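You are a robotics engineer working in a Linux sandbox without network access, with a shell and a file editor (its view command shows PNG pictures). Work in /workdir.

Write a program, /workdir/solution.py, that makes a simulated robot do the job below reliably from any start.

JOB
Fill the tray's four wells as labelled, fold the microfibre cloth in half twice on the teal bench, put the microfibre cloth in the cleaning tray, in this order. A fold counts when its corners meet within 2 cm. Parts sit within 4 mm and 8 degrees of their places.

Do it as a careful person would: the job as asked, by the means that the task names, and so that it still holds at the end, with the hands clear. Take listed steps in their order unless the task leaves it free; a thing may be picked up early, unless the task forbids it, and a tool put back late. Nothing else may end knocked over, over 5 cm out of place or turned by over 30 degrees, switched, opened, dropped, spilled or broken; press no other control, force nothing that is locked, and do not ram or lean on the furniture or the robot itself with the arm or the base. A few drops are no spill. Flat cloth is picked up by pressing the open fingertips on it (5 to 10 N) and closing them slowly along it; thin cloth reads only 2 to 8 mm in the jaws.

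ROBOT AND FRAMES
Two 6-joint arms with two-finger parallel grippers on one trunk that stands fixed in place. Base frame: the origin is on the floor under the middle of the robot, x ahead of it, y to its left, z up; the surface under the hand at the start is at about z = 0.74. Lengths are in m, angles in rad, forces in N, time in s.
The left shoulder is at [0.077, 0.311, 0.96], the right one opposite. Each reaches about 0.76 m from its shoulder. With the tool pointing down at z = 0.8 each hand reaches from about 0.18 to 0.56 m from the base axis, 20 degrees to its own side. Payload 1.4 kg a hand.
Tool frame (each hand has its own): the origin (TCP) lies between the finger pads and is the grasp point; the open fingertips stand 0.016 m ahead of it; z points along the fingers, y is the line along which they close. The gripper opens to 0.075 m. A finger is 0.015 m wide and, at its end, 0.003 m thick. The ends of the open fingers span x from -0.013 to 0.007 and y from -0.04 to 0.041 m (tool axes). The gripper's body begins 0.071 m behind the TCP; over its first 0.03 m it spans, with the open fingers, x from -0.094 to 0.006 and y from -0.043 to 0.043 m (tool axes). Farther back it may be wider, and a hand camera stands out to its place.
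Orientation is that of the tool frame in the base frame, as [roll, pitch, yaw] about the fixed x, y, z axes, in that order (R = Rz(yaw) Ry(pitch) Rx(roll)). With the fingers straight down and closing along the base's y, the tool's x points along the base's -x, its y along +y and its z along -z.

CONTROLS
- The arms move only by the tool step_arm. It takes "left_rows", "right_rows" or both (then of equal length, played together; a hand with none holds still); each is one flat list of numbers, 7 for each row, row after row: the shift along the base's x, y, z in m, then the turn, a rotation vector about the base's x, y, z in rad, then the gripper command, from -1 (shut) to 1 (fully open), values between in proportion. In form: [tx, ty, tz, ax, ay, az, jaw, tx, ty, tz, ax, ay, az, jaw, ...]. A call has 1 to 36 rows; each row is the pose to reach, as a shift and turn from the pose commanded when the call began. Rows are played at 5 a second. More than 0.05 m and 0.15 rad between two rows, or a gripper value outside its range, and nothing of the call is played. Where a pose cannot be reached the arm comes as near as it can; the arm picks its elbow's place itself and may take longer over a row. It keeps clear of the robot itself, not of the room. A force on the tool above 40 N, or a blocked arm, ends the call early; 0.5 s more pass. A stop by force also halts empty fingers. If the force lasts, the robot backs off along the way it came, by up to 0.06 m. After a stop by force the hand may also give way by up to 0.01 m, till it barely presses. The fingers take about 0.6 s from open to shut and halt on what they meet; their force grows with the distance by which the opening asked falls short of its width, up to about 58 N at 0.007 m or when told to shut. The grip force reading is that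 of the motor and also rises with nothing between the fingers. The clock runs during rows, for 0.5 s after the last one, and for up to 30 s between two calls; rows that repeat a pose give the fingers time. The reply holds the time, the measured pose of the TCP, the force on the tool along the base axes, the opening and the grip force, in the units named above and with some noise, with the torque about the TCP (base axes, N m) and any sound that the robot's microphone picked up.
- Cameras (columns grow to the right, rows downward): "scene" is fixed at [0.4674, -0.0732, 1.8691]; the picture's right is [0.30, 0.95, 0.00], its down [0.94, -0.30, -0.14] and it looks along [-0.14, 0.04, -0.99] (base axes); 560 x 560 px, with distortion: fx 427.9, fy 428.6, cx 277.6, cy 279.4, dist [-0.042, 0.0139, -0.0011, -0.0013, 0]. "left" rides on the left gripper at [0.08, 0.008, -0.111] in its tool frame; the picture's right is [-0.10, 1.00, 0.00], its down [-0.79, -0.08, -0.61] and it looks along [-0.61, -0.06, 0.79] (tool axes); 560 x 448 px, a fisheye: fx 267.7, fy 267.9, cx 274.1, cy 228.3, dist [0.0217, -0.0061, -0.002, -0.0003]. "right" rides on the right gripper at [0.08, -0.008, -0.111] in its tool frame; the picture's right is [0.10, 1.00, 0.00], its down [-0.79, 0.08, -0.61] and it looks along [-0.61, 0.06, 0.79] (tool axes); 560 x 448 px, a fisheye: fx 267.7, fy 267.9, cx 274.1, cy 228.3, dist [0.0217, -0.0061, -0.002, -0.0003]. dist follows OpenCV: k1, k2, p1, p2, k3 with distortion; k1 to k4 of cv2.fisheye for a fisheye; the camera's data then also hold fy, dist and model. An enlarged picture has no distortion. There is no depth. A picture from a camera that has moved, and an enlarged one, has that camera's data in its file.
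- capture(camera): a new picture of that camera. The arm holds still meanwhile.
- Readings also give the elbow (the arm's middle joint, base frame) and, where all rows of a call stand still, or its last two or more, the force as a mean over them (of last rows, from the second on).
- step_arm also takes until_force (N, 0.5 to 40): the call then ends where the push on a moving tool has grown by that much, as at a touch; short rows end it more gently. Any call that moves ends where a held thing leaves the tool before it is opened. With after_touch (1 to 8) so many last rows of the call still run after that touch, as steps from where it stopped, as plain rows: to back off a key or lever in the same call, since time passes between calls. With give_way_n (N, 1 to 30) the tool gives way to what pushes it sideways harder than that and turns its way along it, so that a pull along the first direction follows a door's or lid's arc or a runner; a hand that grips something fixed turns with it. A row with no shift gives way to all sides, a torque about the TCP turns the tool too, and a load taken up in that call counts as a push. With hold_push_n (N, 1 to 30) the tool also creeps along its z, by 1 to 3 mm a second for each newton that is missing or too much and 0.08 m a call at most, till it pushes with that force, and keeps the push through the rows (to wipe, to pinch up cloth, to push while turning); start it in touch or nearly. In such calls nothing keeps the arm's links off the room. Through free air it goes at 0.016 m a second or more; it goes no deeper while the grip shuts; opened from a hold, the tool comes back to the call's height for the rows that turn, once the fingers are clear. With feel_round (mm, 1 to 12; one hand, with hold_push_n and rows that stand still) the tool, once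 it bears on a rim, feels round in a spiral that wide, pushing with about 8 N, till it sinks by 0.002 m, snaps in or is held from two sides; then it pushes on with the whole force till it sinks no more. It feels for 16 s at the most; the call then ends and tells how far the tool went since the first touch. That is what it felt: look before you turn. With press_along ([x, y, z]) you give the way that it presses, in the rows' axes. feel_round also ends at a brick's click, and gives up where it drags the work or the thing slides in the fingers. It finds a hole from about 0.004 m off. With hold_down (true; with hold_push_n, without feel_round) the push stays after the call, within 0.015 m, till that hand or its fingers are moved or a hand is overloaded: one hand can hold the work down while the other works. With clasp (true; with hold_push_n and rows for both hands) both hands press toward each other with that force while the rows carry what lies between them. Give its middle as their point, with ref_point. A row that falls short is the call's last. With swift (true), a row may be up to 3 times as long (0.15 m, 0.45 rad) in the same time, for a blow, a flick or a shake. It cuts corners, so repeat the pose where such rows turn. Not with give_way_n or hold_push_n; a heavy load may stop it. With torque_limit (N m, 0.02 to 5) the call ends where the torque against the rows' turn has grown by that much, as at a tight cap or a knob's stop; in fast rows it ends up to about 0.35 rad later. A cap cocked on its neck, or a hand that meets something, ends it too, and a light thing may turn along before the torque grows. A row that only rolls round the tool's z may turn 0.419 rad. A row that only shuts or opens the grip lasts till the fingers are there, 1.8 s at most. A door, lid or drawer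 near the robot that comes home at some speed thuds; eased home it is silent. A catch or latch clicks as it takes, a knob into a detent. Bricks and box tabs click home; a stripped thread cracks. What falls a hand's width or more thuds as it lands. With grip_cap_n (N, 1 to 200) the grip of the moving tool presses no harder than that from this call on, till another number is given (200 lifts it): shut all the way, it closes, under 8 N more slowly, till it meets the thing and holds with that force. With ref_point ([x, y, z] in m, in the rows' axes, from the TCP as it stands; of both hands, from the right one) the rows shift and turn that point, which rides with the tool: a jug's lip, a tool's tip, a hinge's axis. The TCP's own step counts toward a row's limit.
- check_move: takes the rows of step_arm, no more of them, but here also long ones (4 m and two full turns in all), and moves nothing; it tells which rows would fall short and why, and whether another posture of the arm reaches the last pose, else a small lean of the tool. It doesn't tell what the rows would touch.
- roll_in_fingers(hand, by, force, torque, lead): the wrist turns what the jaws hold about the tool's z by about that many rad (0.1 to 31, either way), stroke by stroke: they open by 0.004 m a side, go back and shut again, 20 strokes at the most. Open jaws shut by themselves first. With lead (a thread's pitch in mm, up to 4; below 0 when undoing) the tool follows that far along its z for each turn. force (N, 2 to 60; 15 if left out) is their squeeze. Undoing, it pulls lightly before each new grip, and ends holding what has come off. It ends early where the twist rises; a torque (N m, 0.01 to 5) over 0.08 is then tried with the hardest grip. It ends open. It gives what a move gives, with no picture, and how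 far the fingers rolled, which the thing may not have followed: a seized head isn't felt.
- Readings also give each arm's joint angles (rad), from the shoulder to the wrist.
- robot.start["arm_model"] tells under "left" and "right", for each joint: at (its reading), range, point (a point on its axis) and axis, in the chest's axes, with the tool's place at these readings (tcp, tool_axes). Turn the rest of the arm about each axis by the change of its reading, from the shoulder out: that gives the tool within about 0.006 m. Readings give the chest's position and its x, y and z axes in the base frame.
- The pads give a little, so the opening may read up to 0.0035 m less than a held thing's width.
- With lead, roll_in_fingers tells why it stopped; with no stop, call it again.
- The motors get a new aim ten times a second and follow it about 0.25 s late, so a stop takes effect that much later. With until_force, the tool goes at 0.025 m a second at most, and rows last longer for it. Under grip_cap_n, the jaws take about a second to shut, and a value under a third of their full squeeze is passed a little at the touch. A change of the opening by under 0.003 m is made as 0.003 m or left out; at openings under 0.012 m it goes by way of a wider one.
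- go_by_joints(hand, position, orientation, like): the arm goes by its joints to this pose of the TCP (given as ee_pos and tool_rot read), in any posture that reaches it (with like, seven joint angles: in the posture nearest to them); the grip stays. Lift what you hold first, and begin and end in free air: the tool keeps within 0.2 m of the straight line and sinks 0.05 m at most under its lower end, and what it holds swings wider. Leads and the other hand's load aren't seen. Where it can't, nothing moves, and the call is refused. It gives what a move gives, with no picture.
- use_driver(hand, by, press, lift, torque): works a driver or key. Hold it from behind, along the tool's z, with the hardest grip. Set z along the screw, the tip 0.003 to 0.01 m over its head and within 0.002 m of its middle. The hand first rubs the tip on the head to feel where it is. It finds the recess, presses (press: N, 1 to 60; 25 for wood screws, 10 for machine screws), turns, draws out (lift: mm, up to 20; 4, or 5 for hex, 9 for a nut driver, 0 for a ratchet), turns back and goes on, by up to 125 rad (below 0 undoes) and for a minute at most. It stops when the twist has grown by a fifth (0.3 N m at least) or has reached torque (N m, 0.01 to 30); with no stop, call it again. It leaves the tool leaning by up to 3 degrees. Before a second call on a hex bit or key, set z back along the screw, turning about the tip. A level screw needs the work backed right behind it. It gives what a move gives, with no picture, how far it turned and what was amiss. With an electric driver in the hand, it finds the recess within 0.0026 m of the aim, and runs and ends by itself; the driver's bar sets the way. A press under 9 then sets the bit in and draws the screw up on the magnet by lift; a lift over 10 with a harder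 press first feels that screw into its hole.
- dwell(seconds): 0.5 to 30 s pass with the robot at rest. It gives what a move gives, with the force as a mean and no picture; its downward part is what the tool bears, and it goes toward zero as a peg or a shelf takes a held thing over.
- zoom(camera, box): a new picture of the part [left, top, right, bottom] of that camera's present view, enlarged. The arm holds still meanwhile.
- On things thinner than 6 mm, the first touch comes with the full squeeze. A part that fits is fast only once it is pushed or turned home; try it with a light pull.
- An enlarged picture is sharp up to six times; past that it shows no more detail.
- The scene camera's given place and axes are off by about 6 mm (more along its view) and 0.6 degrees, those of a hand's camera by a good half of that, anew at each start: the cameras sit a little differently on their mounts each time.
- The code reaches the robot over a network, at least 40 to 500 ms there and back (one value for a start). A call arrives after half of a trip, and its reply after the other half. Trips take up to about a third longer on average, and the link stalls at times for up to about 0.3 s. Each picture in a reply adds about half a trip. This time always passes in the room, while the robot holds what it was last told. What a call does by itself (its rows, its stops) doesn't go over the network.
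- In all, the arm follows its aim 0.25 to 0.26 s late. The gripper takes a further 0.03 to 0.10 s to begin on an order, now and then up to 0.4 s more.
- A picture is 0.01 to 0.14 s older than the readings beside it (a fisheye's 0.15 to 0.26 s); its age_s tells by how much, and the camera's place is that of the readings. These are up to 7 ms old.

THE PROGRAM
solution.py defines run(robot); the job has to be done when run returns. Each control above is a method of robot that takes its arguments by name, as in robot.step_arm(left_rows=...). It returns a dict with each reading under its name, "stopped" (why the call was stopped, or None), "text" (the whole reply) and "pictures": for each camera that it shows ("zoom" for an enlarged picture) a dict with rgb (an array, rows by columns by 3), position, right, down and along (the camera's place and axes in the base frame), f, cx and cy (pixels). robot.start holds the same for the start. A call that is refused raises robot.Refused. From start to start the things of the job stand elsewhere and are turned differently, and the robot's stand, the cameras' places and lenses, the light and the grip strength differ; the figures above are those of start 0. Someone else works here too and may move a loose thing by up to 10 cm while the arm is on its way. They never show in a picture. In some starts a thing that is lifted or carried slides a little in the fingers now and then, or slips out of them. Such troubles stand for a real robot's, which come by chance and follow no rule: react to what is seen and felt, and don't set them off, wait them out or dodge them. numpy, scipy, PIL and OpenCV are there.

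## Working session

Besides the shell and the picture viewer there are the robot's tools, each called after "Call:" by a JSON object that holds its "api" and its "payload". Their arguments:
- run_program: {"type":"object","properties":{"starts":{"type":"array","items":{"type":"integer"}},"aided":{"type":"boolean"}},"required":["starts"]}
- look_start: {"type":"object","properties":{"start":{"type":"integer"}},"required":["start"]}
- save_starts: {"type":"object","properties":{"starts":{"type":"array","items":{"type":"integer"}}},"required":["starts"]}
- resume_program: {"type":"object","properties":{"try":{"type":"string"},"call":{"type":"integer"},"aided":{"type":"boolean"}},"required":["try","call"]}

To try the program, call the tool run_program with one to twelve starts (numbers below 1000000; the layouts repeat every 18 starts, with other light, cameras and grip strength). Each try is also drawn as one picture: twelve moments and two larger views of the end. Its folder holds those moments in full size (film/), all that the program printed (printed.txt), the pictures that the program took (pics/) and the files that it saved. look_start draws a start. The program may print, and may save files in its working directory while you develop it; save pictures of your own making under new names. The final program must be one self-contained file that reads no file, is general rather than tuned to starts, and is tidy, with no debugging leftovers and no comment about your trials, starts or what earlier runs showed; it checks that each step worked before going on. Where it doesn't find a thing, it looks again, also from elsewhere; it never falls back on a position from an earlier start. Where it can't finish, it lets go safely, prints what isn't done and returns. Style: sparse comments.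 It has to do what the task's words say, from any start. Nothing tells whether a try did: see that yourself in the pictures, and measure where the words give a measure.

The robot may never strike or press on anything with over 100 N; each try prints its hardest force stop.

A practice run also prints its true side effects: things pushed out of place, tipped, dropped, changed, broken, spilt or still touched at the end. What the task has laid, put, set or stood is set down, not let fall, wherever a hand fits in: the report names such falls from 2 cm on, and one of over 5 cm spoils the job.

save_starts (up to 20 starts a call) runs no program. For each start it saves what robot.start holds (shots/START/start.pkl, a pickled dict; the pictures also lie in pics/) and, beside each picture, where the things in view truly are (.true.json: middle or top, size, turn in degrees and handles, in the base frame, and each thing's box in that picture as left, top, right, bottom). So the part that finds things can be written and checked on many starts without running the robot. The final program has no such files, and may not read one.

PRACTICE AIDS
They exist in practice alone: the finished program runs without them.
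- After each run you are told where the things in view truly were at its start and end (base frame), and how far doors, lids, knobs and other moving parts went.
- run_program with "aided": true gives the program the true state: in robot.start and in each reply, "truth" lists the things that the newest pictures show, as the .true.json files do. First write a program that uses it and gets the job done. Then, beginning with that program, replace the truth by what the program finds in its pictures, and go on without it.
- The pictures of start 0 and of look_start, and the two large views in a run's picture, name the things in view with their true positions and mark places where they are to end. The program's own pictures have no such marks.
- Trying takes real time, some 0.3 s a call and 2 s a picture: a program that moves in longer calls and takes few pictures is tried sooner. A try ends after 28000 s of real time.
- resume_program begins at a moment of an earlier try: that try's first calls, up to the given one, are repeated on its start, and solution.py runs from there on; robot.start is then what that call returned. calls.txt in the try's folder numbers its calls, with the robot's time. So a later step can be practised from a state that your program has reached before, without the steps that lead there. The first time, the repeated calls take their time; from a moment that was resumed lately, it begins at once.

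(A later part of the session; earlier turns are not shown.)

```bash
cd /workdir && cat src/30_arm.py
```

```text
# ---------------------------------------------------------------- arms

# An arm's errors: joint offsets, sag under load and backlash, the camera's seat, and the
# tool's shift in the middle of its work space, where the readings are nearly right.
ERROR_MEAN = np.r_[0, -0.005, 0, 0, 0, 0, 0, 0.0007, 0, 0.0073, 0.007, 0,
                   -0.003, -0.0017, -0.0004, -0.0008, -0.003, -0.0018, np.zeros(9)]
ERROR_SPREAD = np.r_[0.008, 0.01, 0.01, 0.065, 0.05, 0.06, 1e-5, 0.0005, 0.0007, 0.003, 0.005, 0.003,
                     np.full(6, 0.001), np.full(3, 0.0006), np.full(3, 0.005), np.full(3, 0.0012)]
SCENE_SPREAD = np.array([0.006, 0.006, 0.012, 0.01, 0.01, 0.01])
WOBBLE = np.diag(np.repeat([0.0006, 0.0025], 3) ** 2)
FRICTION = np.array([0.008, 0.024, 0.021, 0.021, 0.019, 0.015])
STIFFNESS = np.array([80.0, 80.0, 80.0, 10.0, 10.0, 10.0])
FINGER_APEX = np.array([0.0058, 0.0395, 0.0160])


class Arm:
    def __init__(self, name, start):
        self.name, self.side = name, 1 if name == 'left' else -1
        self.chain = Chain(start['arm_model'][name], np.array(start['chest position']))
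        self.shoulder = self.chain.points[0]
        self.read(start)
        middle = self.chain.solve(np.array([0.4, 0.3 * self.side, 0.85]), DOWN, self.q)[0]
        self.middle = middle, np.array([np.ones(6), self.chain.load(middle), np.zeros(6)])
        self.fixes = []
        self.adopt(ERROR_MEAN)
        self.aim, self.jaw = self.q.copy(), self.opening
        self.way, self.droop = np.zeros(6), np.zeros(6)
        self.plain = View(start['pictures'][name])
        p, R = self.chain.pose(self.q)
        self.mount = R.T @ (self.plain.p - p), R.T @ self.plain.R

    def read(self, reply):
        p = np.array(reply[self.name + '_ee_pos'])
        R = Rotation.from_euler('xyz', reply[self.name + '_tool_rot']).as_matrix()
        q = np.array(reply[self.name + '_joint angles'])[JOINTS]
        exact, miss = self.chain.solve(p, R, q)
        self.q = exact if miss < 1e-3 and np.abs(exact - q).max() < 0.01 else q
        self.opening = reply[self.name + '_opening']
        self.grip = reply[self.name + '_grasp_force']
        self.force = np.array(reply[self.name + '_ft_force'])

    def adopt(self, errors):
        self.errors, self.shift = errors, np.zeros(3)
        p, _, self.middle_gradient = self.model(*self.middle)
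        self.shift = self.chain.pose(self.middle[0])[0] - p + errors[24:]

    def terms(self):
        return np.array([np.ones(6), self.chain.load(self.q), np.tanh((self.aim - self.q - self.droop) / 0.005)])

    def model(self, q, terms):
        """The tool's true pose at these readings, and its gradient by the joints' errors."""
        p, R, points, axes = self.chain.frames(q + (terms * self.errors[:18].reshape(3, 6)).sum(0))
        J = np.vstack([np.cross(axes, p - points).T, axes.T])
        return p + self.shift, R, np.hstack([J * term for term in terms])

    def pose(self):
        return self.model(self.q, self.terms())[:2]

    def state(self):
        return (*self.pose(), self.jaw)

    def camera(self, p, R):
        return p + R @ (self.mount[0] + self.errors[18:21]), R @ rot(self.errors[21:24]) @ self.mount[1]

    def view_from(self, p, R):
        self.plain.p, self.plain.R = self.camera(p, R)
        return self.plain

    def joints(self, p, R, near=None):
        """Readings at which the tool truly has this pose, or None."""
        if near is None:
            swing = self.side * -bearing(p - self.shoulder)
            roll = wrap(yaw_tilt(R)[0] - bearing(p - self.shoulder))
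            near = np.array([swing, 0.8, 1.2, 1.0, 1.57, self.side * roll])
        q, miss = self.chain.solve(p - self.shift, R, near + self.errors[:6])
        q = q - self.errors[:6] - self.errors[6:12] * self.chain.load(q)
        room = np.minimum(q - self.chain.limits[:, 0], self.chain.limits[:, 1] - q)
        return q if miss < 5e-4 and room.min() > 0.02 and q[2] > 0.38 else None

    def misfit(self, fix):
        """How far a camera fix lies from the error model, and the model's gradient."""
        p, R, J = self.model(fix['q'], fix['terms'])
        J[:3] -= self.middle_gradient[:3]
        cp, cR = self.camera(p, R)
        turn = fix['pose'][1] @ cR.T
        miss = np.r_[fix['pose'][0] + turn @ (p - cp) - p, rotvec(turn)]
        seat = np.block([[R, skew(cp - p) @ R], [np.zeros((3, 3)), R]])
        return miss, np.hstack([J, seat, np.eye(6)[:, :3]])

    def strain(self, force):
        """The lead of the joints that makes the tool push with this force."""
        p, _, points, axes = self.chain.frames(self.q)
        return np.cross(axes, p - points) @ force / STIFFNESS

    def aims(self, path):
        """Joint aims for a path: each joint is led by its friction."""
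        q, way, out = self.q, np.clip((self.aim - self.q - self.droop) / FRICTION, -1, 1), []
        for p, R, jaw in path:
            target = self.joints(p, R, q)
            if target is None:
                raise OutOfReach(f'the {self.name} hand cannot reach {np.round(p, 2)}')
            step = target - q
            way = np.where(np.abs(step) > 0.0015, np.sign(step), way)
            aim = target + self.droop + way * (FRICTION - self.errors[12:18])
            out.append((np.clip(aim, self.chain.limits[:, 0] + 0.002, self.chain.limits[:, 1] - 0.002), jaw))
            q = target
        return out


def finger_shift(view, mount):
    """Shift and roll of the camera's seat that put the open fingertips where they are seen."""
    p, R = mount
    centre = FINGER_APEX * [1, 0, 1]
    across = np.array([0.0, 1.0, 0.0])
    sight = unit((centre - p) * [1, 0, 1])
    back = np.cross(across, sight)
    back *= -np.sign(back[2])
    view.p, view.R = p, R
    span, found = np.arange(-0.012, 0.012, 0.0001), []
    grey = cv2.GaussianBlur(view.rgb.astype(np.float32).mean(2), (0, 0), 0.6)
    for side in (-1, 1):
        grid = centre + (side * FINGER_APEX[1] + span)[None, :, None] * across + span[:, None, None] * back
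        patch = sample(grey, view.project(grid))
        dark, light = np.percentile(patch[-30:], 10), np.median(patch[:120])
        labels = ndimage.label(patch < (dark + light) / 2)[0]
        finger = labels == np.bincount(labels[-1], minlength=2)[1:].argmax() + 1
        rows = np.nonzero(finger.sum(1) >= 10)[0]
        if light < 1.5 * dark + 8 or len(rows) < 50 or rows[0] < 30:
            return None
        y, x = np.nonzero(finger[rows[0]:rows[0] + 30])
        if not 700 < len(x) < 1500:
            return None
        found.append([side * FINGER_APEX[1] + span[0] + 0.0001 * x.mean(), span[0] + 0.0001 * (rows[0] + y.mean())])
    (y0, h0), (y1, h1) = found
    scale = 2 * FINGER_APEX[1] / (y1 - y0)
    seen = centre + (y0 + y1) / 2 * across + ((h0 + h1) / 2 - 0.0017) * back
    roll = rot(np.cross(unit((y1 - y0) * across + (h1 - h0) * back), across))
    return np.r_[centre - scale * roll @ (seen - p) - p, rotvec(roll)]


class Rig:
    """The robot, moved and read in true poses."""

    def __init__(self, robot):
        self.robot = robot
        self.left, self.right = self.arms = [Arm(name, robot.start) for name in ('left', 'right')]
        self.scene = View(robot.start['pictures']['scene'])
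        self.map = SpeckMap(self.scene)
        self.calibrated = False

    @staticmethod
    def _steps(aims):
        """Rows of joint aims, split until each is short enough for the robot."""
        def split(a, b):
            for arm in aims:
                (p0, R0), (p1, R1) = arm.chain.pose(a[arm][0]), arm.chain.pose(b[arm][0])
                if norm(p1 - p0) > 0.047 or norm(rotvec(R1 @ R0.T)) > 0.143:
                    middle = {arm: ((a[arm][0] + b[arm][0]) / 2, b[arm][1]) for arm in aims}
                    return split(a, middle) + split(middle, b)
            return [b]

        steps = [{arm: (arm.aim, arm.jaw) for arm in aims}]
        for i in range(max(len(a) for a in aims.values())):
            steps += split(steps[-1], {arm: a[min(i, len(a) - 1)] for arm, a in aims.items()})
        return steps[1:]

    @staticmethod
    def _rows(steps):
        rows = {}
        for arm in steps[0]:
            p0, R0 = arm.chain.pose(arm.aim)
            poses = [(*arm.chain.pose(step[arm][0]), step[arm][1]) for step in steps]
            rows[arm.name + '_rows'] = [float(v) for p, R, jaw in poses for v in
                                        (*(p - p0), *rotvec(R @ R0.T), np.clip(2 * jaw / OPEN - 1, -1, 1))]
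        return rows

    def send(self, aims, free=True, **options):
        """Play joint aims; returns why the robot stopped, if it did."""
        steps = self._steps(aims)
        for chunk in np.array_split(np.array(steps), -(-len(steps) // 36)):
            reply = self.robot.step_arm(**self._rows(chunk), **options)
            stop = reply['stopped']
            short = dict(re.findall(r'(left|right) hand out of reach[^:]*: rows? (\d+)', reply['text']))
            for arm in self.arms:
                before = arm.q
                arm.read(reply)
                if arm in aims and short and not stop:
                    arm.aim, arm.jaw = chunk[min(map(int, short.values())) - 1][arm]
                    if arm.name in short:
                        arm.aim = arm.q + arm.droop + np.clip(arm.aim - arm.q - arm.droop, -FRICTION, FRICTION)
                elif arm in aims:
                    self._track(arm, before, [step[arm] for step in chunk], stop, free and not options)
                elif stop and 'measured one' in stop and f'{arm.name} hand' in stop:
                    arm.aim = arm.q.copy()
            if stop or short:
                return stop or 'out of reach'
        return None

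    @staticmethod
    def _track(arm, before, steps, stop, free):
        """Keep account of the commanded joints and of how far the arm droops below them."""
        start, (arm.aim, arm.jaw) = arm.aim, steps[-1]
        if stop and "row's line" in stop:
            here = arm.chain.pose(arm.q)[0]
            ends = [start] + [step[0] for step in steps]
            dense = [a + (b - a) * s for a, b in zip(ends, ends[1:]) for s in np.linspace(0, 1, 10)]
            arm.aim = min(dense, key=lambda q: norm(arm.chain.pose(q)[0] - here))
        elif stop:
            arm.aim = arm.q.copy()
        elif free:
            lag = arm.aim - arm.q - arm.droop
            last_step = steps[-1][0] - ([start] + [s[0] for s in steps if np.any(s[0] != steps[-1][0])])[-1]
            led = (np.abs(arm.q - before) > 0.003) & (lag * last_step > 0) & (np.abs(lag) > 0.4 * FRICTION)
            arm.droop += np.where(led | (np.abs(lag) > FRICTION), 0.7 * (lag - np.sign(lag) * FRICTION), 0)
        if stop:
            arm.jaw = arm.opening if steps[-1][1] > arm.opening else max(steps[-1][1], 0.0)

    def play(self, paths, rest=1, **options):
        aims = {}
        for arm, path in paths.items():
            before = path[-2] if len(path) > 1 else arm.state()
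            ease = [line(before, path[-1], 1, 1, 10)[i] for i in (5, 8, 9)]
            far = norm(path[-1][0] - before[0]) > 0.008 or norm(rotvec(path[-1][1] @ before[1].T)) > 0.03
            aims[arm] = arm.aims(path[:-1] + ease if far else path)
        count = max(len(a) for a in aims.values()) + rest
        return self.send({arm: a + a[-1:] * (count - len(a)) for arm, a in aims.items()}, **options)

    def move(self, arm, p=None, R=None, jaw=None, step=0.025, **options):
        now = arm.state()
        goal = [a if b is None else b for a, b in zip(now, (p, R, jaw))]
        return self.play({arm: line(now, goal, step)}, **options)

    def settle(self, goals, within=0.001, tries=4):
        """Nudge hands onto their poses."""
        for _ in range(tries):
            off = {arm: goal for arm, goal in goals.items() if norm(arm.pose()[0] - goal[0]) > within
                   or norm(rotvec(goal[1] @ arm.pose()[1].T)) > 8 * within}
            if not off:
                return
            self.play({arm: [(*goal[:2], arm.jaw)] for arm, goal in off.items()})

    def swing(self, goals):
        """Go by the joints through free air."""
        aims = {}
        for arm, (p, R, jaw) in goals.items():
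            q = arm.joints(p, R)
            if q is None:
                raise OutOfReach(f'the {arm.name} hand cannot reach {np.round(p, 2)}')
            q = q + arm.droop + np.sign(q - arm.q) * FRICTION
            n = max(2, int(np.abs(q - arm.aim).max() / 0.085) + 2)
            shares = np.sin(np.linspace(0, np.pi / 2, n + 1)[1:]) * 0.5 + np.arange(1, n + 1) / n * 0.5
            aims[arm] = [(arm.aim + (q - arm.aim) * s, jaw) for s in (*shares, 1, 1)]
        return self.send(aims)

    def grip(self, jaws, rows=3, rest=2, **options):
        return self.send({arm: [(arm.aim, arm.jaw + (jaw - arm.jaw) * min(1, k / rows)) for k in range(1, rows + rest + 1)]
                          for arm, jaw in jaws.items()}, **options)

    def overhead(self, points=None):
        """The scene camera's picture, or the part of it round some points."""
        if points is None:
            view = View(self.robot.capture(camera='scene')['pictures']['scene'])
        else:
            view = View(self.robot.zoom(camera='scene', box=self.scene.box(points))['pictures']['zoom'])
        view.p, view.R = self.map.p, self.map.R
        return view

    def look(self, arm, points=None, learn=True):
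        """A hand camera's picture, whole (which can also refine the arm's model) or round some points."""
        if points is None:
            view = View(self.robot.capture(camera=arm.name)['pictures'][arm.name])
        else:
            box = arm.view_from(*arm.pose()).box(points)
            view = View(self.robot.zoom(camera=arm.name, box=box)['pictures']['zoom'])
        view.p, view.R = arm.camera(*arm.pose())
        if points is None and learn:
            spread = (0.004, 0.015) if len(arm.fixes) > 2 else (0.006, 0.06)
            found = self.map.locate(view, arm.pose()[0], *spread)
            if found:
                arm.fixes.append(dict(q=arm.q, terms=arm.terms(), pose=found[0], C=found[1], follows=found[2],
                                      pivot=arm.pose()[0]))
                del arm.fixes[14:-30]
                self.fit([arm])
                view.p, view.R = arm.camera(*arm.pose())
        view.hand = (*arm.pose(), arm.opening)
        return view

    def fit(self, arms):
        """Fit the arms' errors to their fixes; until calibrated, the scene camera's pose too."""
        size = len(ERROR_MEAN)
        spread = np.r_[np.tile(ERROR_SPREAD, len(arms)), SCENE_SPREAD * (1e-4 if self.calibrated else 1)]
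        scene = np.zeros(6)
        for _ in range(2 if self.calibrated else 4):
            H = np.diag(spread ** -2.0)
            g = -H @ np.concatenate([arm.errors - ERROR_MEAN for arm in arms] + [scene])
            for i, arm in enumerate(arms):
                for fix in arm.fixes:
                    miss, J = arm.misfit(fix)
                    miss = miss + fix['follows'] @ scene
                    A = np.zeros((6, len(spread)))
                    A[:, i * size:(i + 1) * size], A[:, -6:] = J, -fix['follows']
                    W = np.linalg.inv(fix['C'] + WOBBLE)
                    if self.calibrated:
                        W /= max(1.0, miss @ W @ miss / 15)
                    H, g = H + A.T @ W @ A, g + A.T @ W @ miss
            step = np.linalg.solve(H, g)
            for i, arm in enumerate(arms):
                arm.adopt(arm.errors + step[i * size:(i + 1) * size])
            scene = scene + step[-6:]
        return scene

    def park(self, *arms):
        self.rise(*arms)
        self.swing({arm: (np.array([0.13, 0.57 * arm.side, 1.0]), tool(1.2 * arm.side, 0.3), arm.jaw) for arm in arms})

    def rise(self, *arms, height=0.93):
        """Lift hands straight up, drawing in and leaning out as far as the reach needs."""
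        paths = {}
        for arm in arms:
            path = [arm.state()]
            while path[-1][0][2] < height - 0.005:
                p, R, jaw = path[-1]
                out = unit(at(p - arm.shoulder, 0))
                ways = [(p + 0.02 * UP - pull * out, rot(lean * np.cross(out, UP)) @ R, jaw)
                        for pull, lean in ((0, 0), (0, 0.04), (0.01, 0.06), (0.025, 0.08), (-0.01, -0.06))]
                way = next((w for w in ways if arm.joints(w[0], w[1]) is not None), None)
                if way is None:
                    break
                path.append(way)
            if len(path) > 1:
                paths[arm] = path[1:]
        if paths:
            self.play(paths, rest=0)

    def survey(self):
        """Add the bench's specks within reach to the map."""
        self.scene = whole = self.overhead()
        bench = teal(whole.rgb)
        half = 0.21 * whole.f[0] / (whole.p[2] - BENCH)
        pixels = np.argwhere(bench)[::37, ::-1]
        places = whole.ground(pixels)
        pixels = pixels[(places[:, 0] < 0.9) & (np.abs(places[:, 1]) < 0.58)]
        total = len(pixels)
        while len(pixels) > 0.04 * total:
            centres = np.clip(pixels[::7], half, np.array(bench.shape[::-1]) - 1 - half)
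            covered = np.abs(pixels[None] - centres[:, None]).max(2) < half - 2
            best = covered.sum(1).argmax()
            if not covered[best].any():
                break
            box = [int(v) for v in np.r_[centres[best] - half, centres[best] + half]]
            self.map.add(View(self.robot.zoom(camera='scene', box=box)['pictures']['zoom']))
            pixels = pixels[~covered[best]]

    def calibrate(self):
        """Find the arms' joint errors, the cameras' seats and the scene camera's true pose."""
        self.park(*self.arms)
        self.survey()
        seats = {arm: [] for arm in self.arms}
        stations = [(0.40, 0.33, 0.93, -0.5, 0.25), (0.55, 0.27, 0.92, 0.1, 0.55), (0.47, 0.15, 0.91, 0.5, 0.35),
                    (0.44, 0.17, 0.90, -0.9, 0.15), (0.34, 0.19, 0.91, 0.0, 0.05), (0.50, 0.20, 0.90, -0.2, 0.35),
                    (0.48, 0.28, 0.91, -0.7, 0.35), (0.38, 0.22, 0.92, 0.3, 0.2)]
        for n, (x, y, z, yaw, tilt) in enumerate(stations):
            if n >= 5 and all(len(arm.fixes) >= 4 and len(seats[arm]) >= 2 for arm in self.arms):
                break
            self.swing({arm: (np.array([x, y * arm.side, z]), tool(yaw * arm.side, tilt), OPEN) for arm in self.arms})
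            for arm in self.arms:
                self.look(arm)
                if len(seats[arm]) < 3:
                    p, R = arm.pose()
                    seat = finger_shift(self.look(arm, p + np.array([[0, 0.052, TIP], [0, -0.052, TIP]]) @ R.T), arm.mount)
                    if seat is not None:
                        seats[arm].append(seat)
        for arm in self.arms:
            if len(arm.fixes) < 3:
                raise Trouble(f'the {arm.name} camera does not find the bench')
            if seats[arm]:
                seat = np.median(seats[arm], axis=0)
                arm.mount = arm.mount[0] + seat[:3], rot(seat[3:]) @ arm.mount[1]
        scene = self.fit(self.arms)
        self.map.place(*moved(self.map.p, self.map.R, scene, self.map.p))
        self.scene.p, self.scene.R = self.map.p, self.map.R
        for arm in self.arms:
            for fix in arm.fixes:
                fix['pose'] = moved(*fix['pose'], fix['follows'] @ scene, fix['pivot'])
        self.calibrated = True
```

```bash
cd /workdir && cat src/60_sheet.py src/70_fold.py harness.py
```

```text
# ---------------------------------------------------------------- seeing the cloth

def yellow(rgb):
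    r, g, b = channels(rgb)
    return (b < 0.7 * g) & (g > 0.66 * r) & (g < 1.04 * r) & (r > 35)


def cloth_mask(view):
    mask = ndimage.binary_opening(yellow(view.rgb))
    labels, count = ndimage.label(mask)
    if not count:
        return mask
    return ndimage.binary_fill_holes(labels == np.bincount(labels.ravel())[1:].argmax() + 1)


def outline(view, z=BENCH + 0.001):
    """The cloth's outline on the bench, counter-clockwise, or None."""
    mask = cloth_mask(view)
    if mask.sum() < 200:
        return None
    fine = cv2.resize(cv2.GaussianBlur(mask.astype(np.float32), (0, 0), 0.6), None, fx=2, fy=2) > 0.4
    contour = max(cv2.findContours(fine.astype(np.uint8), cv2.RETR_EXTERNAL, cv2.CHAIN_APPROX_NONE)[0], key=len)
    points = view.ground(contour[:, 0] / 2 - 0.25, z)
    return points if cv2.contourArea(points[:, :2].astype(np.float32), True) > 0 else points[::-1]


def sharp_corner(points, outward):
    """The outline's corner that sticks out farthest in a direction."""
    i = np.argmax(points @ outward)
    ring = np.roll(points, -i, 0)
    lines = []
    for side in (ring[:len(ring) // 2], ring[:len(ring) // 2:-1]):
        reach = np.maximum.accumulate(norm(side - ring[0]))
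        near = side[(reach > 0.003) & (reach < 0.016), :2]
        if len(near) < 5:
            return ring[0]
        lines.append((near.mean(0), np.linalg.svd(near - near.mean(0), full_matrices=False)[2][0]))
    (a, u), (b, v) = lines
    M = np.array([u, -v]).T
    if abs(np.linalg.det(M)) < 0.5:
        return ring[0]
    corner = at(a + u * np.linalg.solve(M, b - a)[0], ring[0, 2])
    return corner if norm(corner - ring[0]) < 0.005 else ring[0]


def quad(points, ahead=0.0):
    """Corners near left, near right, far right and far left, as seen along the heading ahead."""
    turn = np.radians(cv2.minAreaRect(points[:, :2].astype(np.float32) * 1000)[2])
    turn = ahead + wrap(4 * (turn - ahead)) / 4
    return np.array([sharp_corner(points, heading(turn + k * np.pi / 4)) for k in (3, 5, 7, 1)])


# ---------------------------------------------------------------- handling the cloth

LAYER = 0.0013


def left_of(ahead):
    return heading(ahead + np.pi / 2)


def toe(R):
    """From the TCP to the fingertips' lowest point."""
    return R @ [np.clip(0.0015 - 0.08 * R[2, 0], -0.004, 0.007), 0.0, 0.0155]


def bear_down(rig, poses, force, rest=2):
    """Bring hands down onto poses and push there; returns the aims that do so."""
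    aims = {}
    for arm, (p, R) in poses.items():
        steps = arm.aims(line(arm.state(), (p, R, arm.jaw), 0.006))
        (last, jaw), push = steps[-1], arm.strain(-force * UP)
        aims[arm] = steps + [(last + push * min(1, k / 3), jaw) for k in range(1, 4 + rest)]
    rig.send(aims, free=False)
    return {arm: steps[-1][0] for arm, steps in aims.items()}


def land(rig, spots, jaw, force):
    """Press the fingertips on spots, given with the hands' rotations."""
    poses = {arm: (spot - toe(R), R) for arm, (spot, R) in spots.items()}
    rig.play({arm: route([arm.state(), (p + 0.03 * UP, R, jaw)]) + line((p + 0.03 * UP, R, jaw), (p + 0.007 * UP, R, jaw), 0.008)
              for arm, (p, R) in poses.items()})
    rig.settle({arm: (p + 0.006 * UP, R) for arm, (p, R) in poses.items()}, 0.0015, 2)
    return bear_down(rig, poses, force)


def gather(rig, aims, rows=10):
    """Close the fingers slowly while they push; a stop drops the push, so it is put back."""
    for _ in range(4):
        stop = rig.send({arm: [(aim, arm.opening)] + [(aim, arm.opening * max(0, 1 - k / rows)) for k in range(1, rows + 4)]
                         for arm, aim in aims.items()}, free=False)
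        if not stop:
            return
        rows = 4


class Grip:
    """Hands on one edge of the cloth, moved as one."""

    def __init__(self, rig, arms, ahead):
        self.rig = rig
        poses = {arm: arm.pose() for arm in arms}
        middle = np.mean([p + toe(R) for p, R in poses.values()], axis=0)
        back = rot(-ahead * UP)
        self.seats = {arm: (back @ (p - middle), back @ R) for arm, (p, R) in poses.items()}
        self.station = np.r_[middle, ahead, 0.0]

    def poses(self, station):
        """A station is the fingertips' middle, the cloth's heading and the fingers' lean along it."""
        turn = rot(station[3] * UP) @ rot([0, -station[4], 0])
        return {arm: (station[:3] + turn @ p, turn @ R) for arm, (p, R) in self.seats.items()}

    def reaches(self, station):
        return all(arm.joints(p + 0.006 * unit(p - arm.shoulder), R) is not None
                   for arm, (p, R) in self.poses(station).items())

    def carry(self, stations, step=0.02, rest=1):
        """Go through stations, leaning more where the reach needs it."""
        rows = [self.station]
        for goal in stations:
            change = goal - rows[-1]
            count = int(max(norm(change[:3]) / step, np.abs(change[3:]).max() / 0.07)) + 1
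            rows += list(rows[-1] + change * np.arange(1, count + 1)[:, None] / count)
        rows = np.array(rows[1:])
        for row in rows:
            while not self.reaches(row) and row[4] < 1.1:
                row[4] += 0.05
        apart = np.abs(np.arange(len(rows))[:, None] - np.arange(len(rows)))
        rows[:, 4] = (rows[:, 4] - 0.07 * apart).max(1)
        stop = self.rig.play({arm: [(*self.poses(row)[arm], arm.jaw) for row in rows] for arm in self.seats}, rest)
        self.station = rows[-1]
        return stop
import pickle, numpy as np, time, traceback, os, glob
np.set_printoptions(precision=4,suppress=True,linewidth=200)
def say(*a):
    with open('dev.txt','a') as f: print(*a,file=f)
class Spy:
    def __init__(s,r): s.r=r; s.start=r.start; s.Refused=r.Refused; s.n=0; s.truth={}; s.t=0; s.keep(r.start)
    def keep(s,x):
        for t in x.get('truth',[]) or []: s.truth[t['name']]=t
        s.t=x.get('t',s.t)
    def __getattr__(s,name):
        if name.startswith('__'): raise AttributeError(name)
        f=getattr(s.r,name)
        def g(**k):
            x=f(**k); s.n+=1; s.keep(x); s.last=x
            extra=[l for l in x['text'].split('\n') if not l.startswith(('t:','left_','right_','chest','left joints','right joints','taken','every row')) and 'times;' not in l]
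            if extra: say(f'   [{s.n} {name} t={s.t}]',extra)
            return x
        return g
def checkpoint(obj,rig,tag):
    r=rig.robot; rig.robot=None
    pickle.dump(obj,open(f'cp_{tag}.pkl','wb')); rig.robot=r
    say('CHECKPOINT',tag,'call',r.n,'t',r.t)
def restore(robot,path):
    obj=pickle.load(open('/workdir/runs/'+path,'rb')); rig=getattr(obj,'rig',obj); rig.robot=Spy(robot)
    return obj
def save(view,name):
    import cv2
    cv2.imwrite(name+'.png',view.rgb[...,::-1])
def st(arm,tag=''):
    from core import yaw_tilt
    p,R=arm.pose()
    say(f'{tag} {arm.name[0]} p',p,'yt',np.round(np.degrees(yaw_tilt(R)),1),'roll %.1f'%np.degrees(R[2,1]),'F',arm.force,'open %.1f g %.1f'%(arm.opening*1e3,arm.grip),'lag',np.round((arm.aim-arm.q)*1e3))
def corners(rig): return np.array(rig.robot.truth['microfibre cloth']['own_corners'])
```

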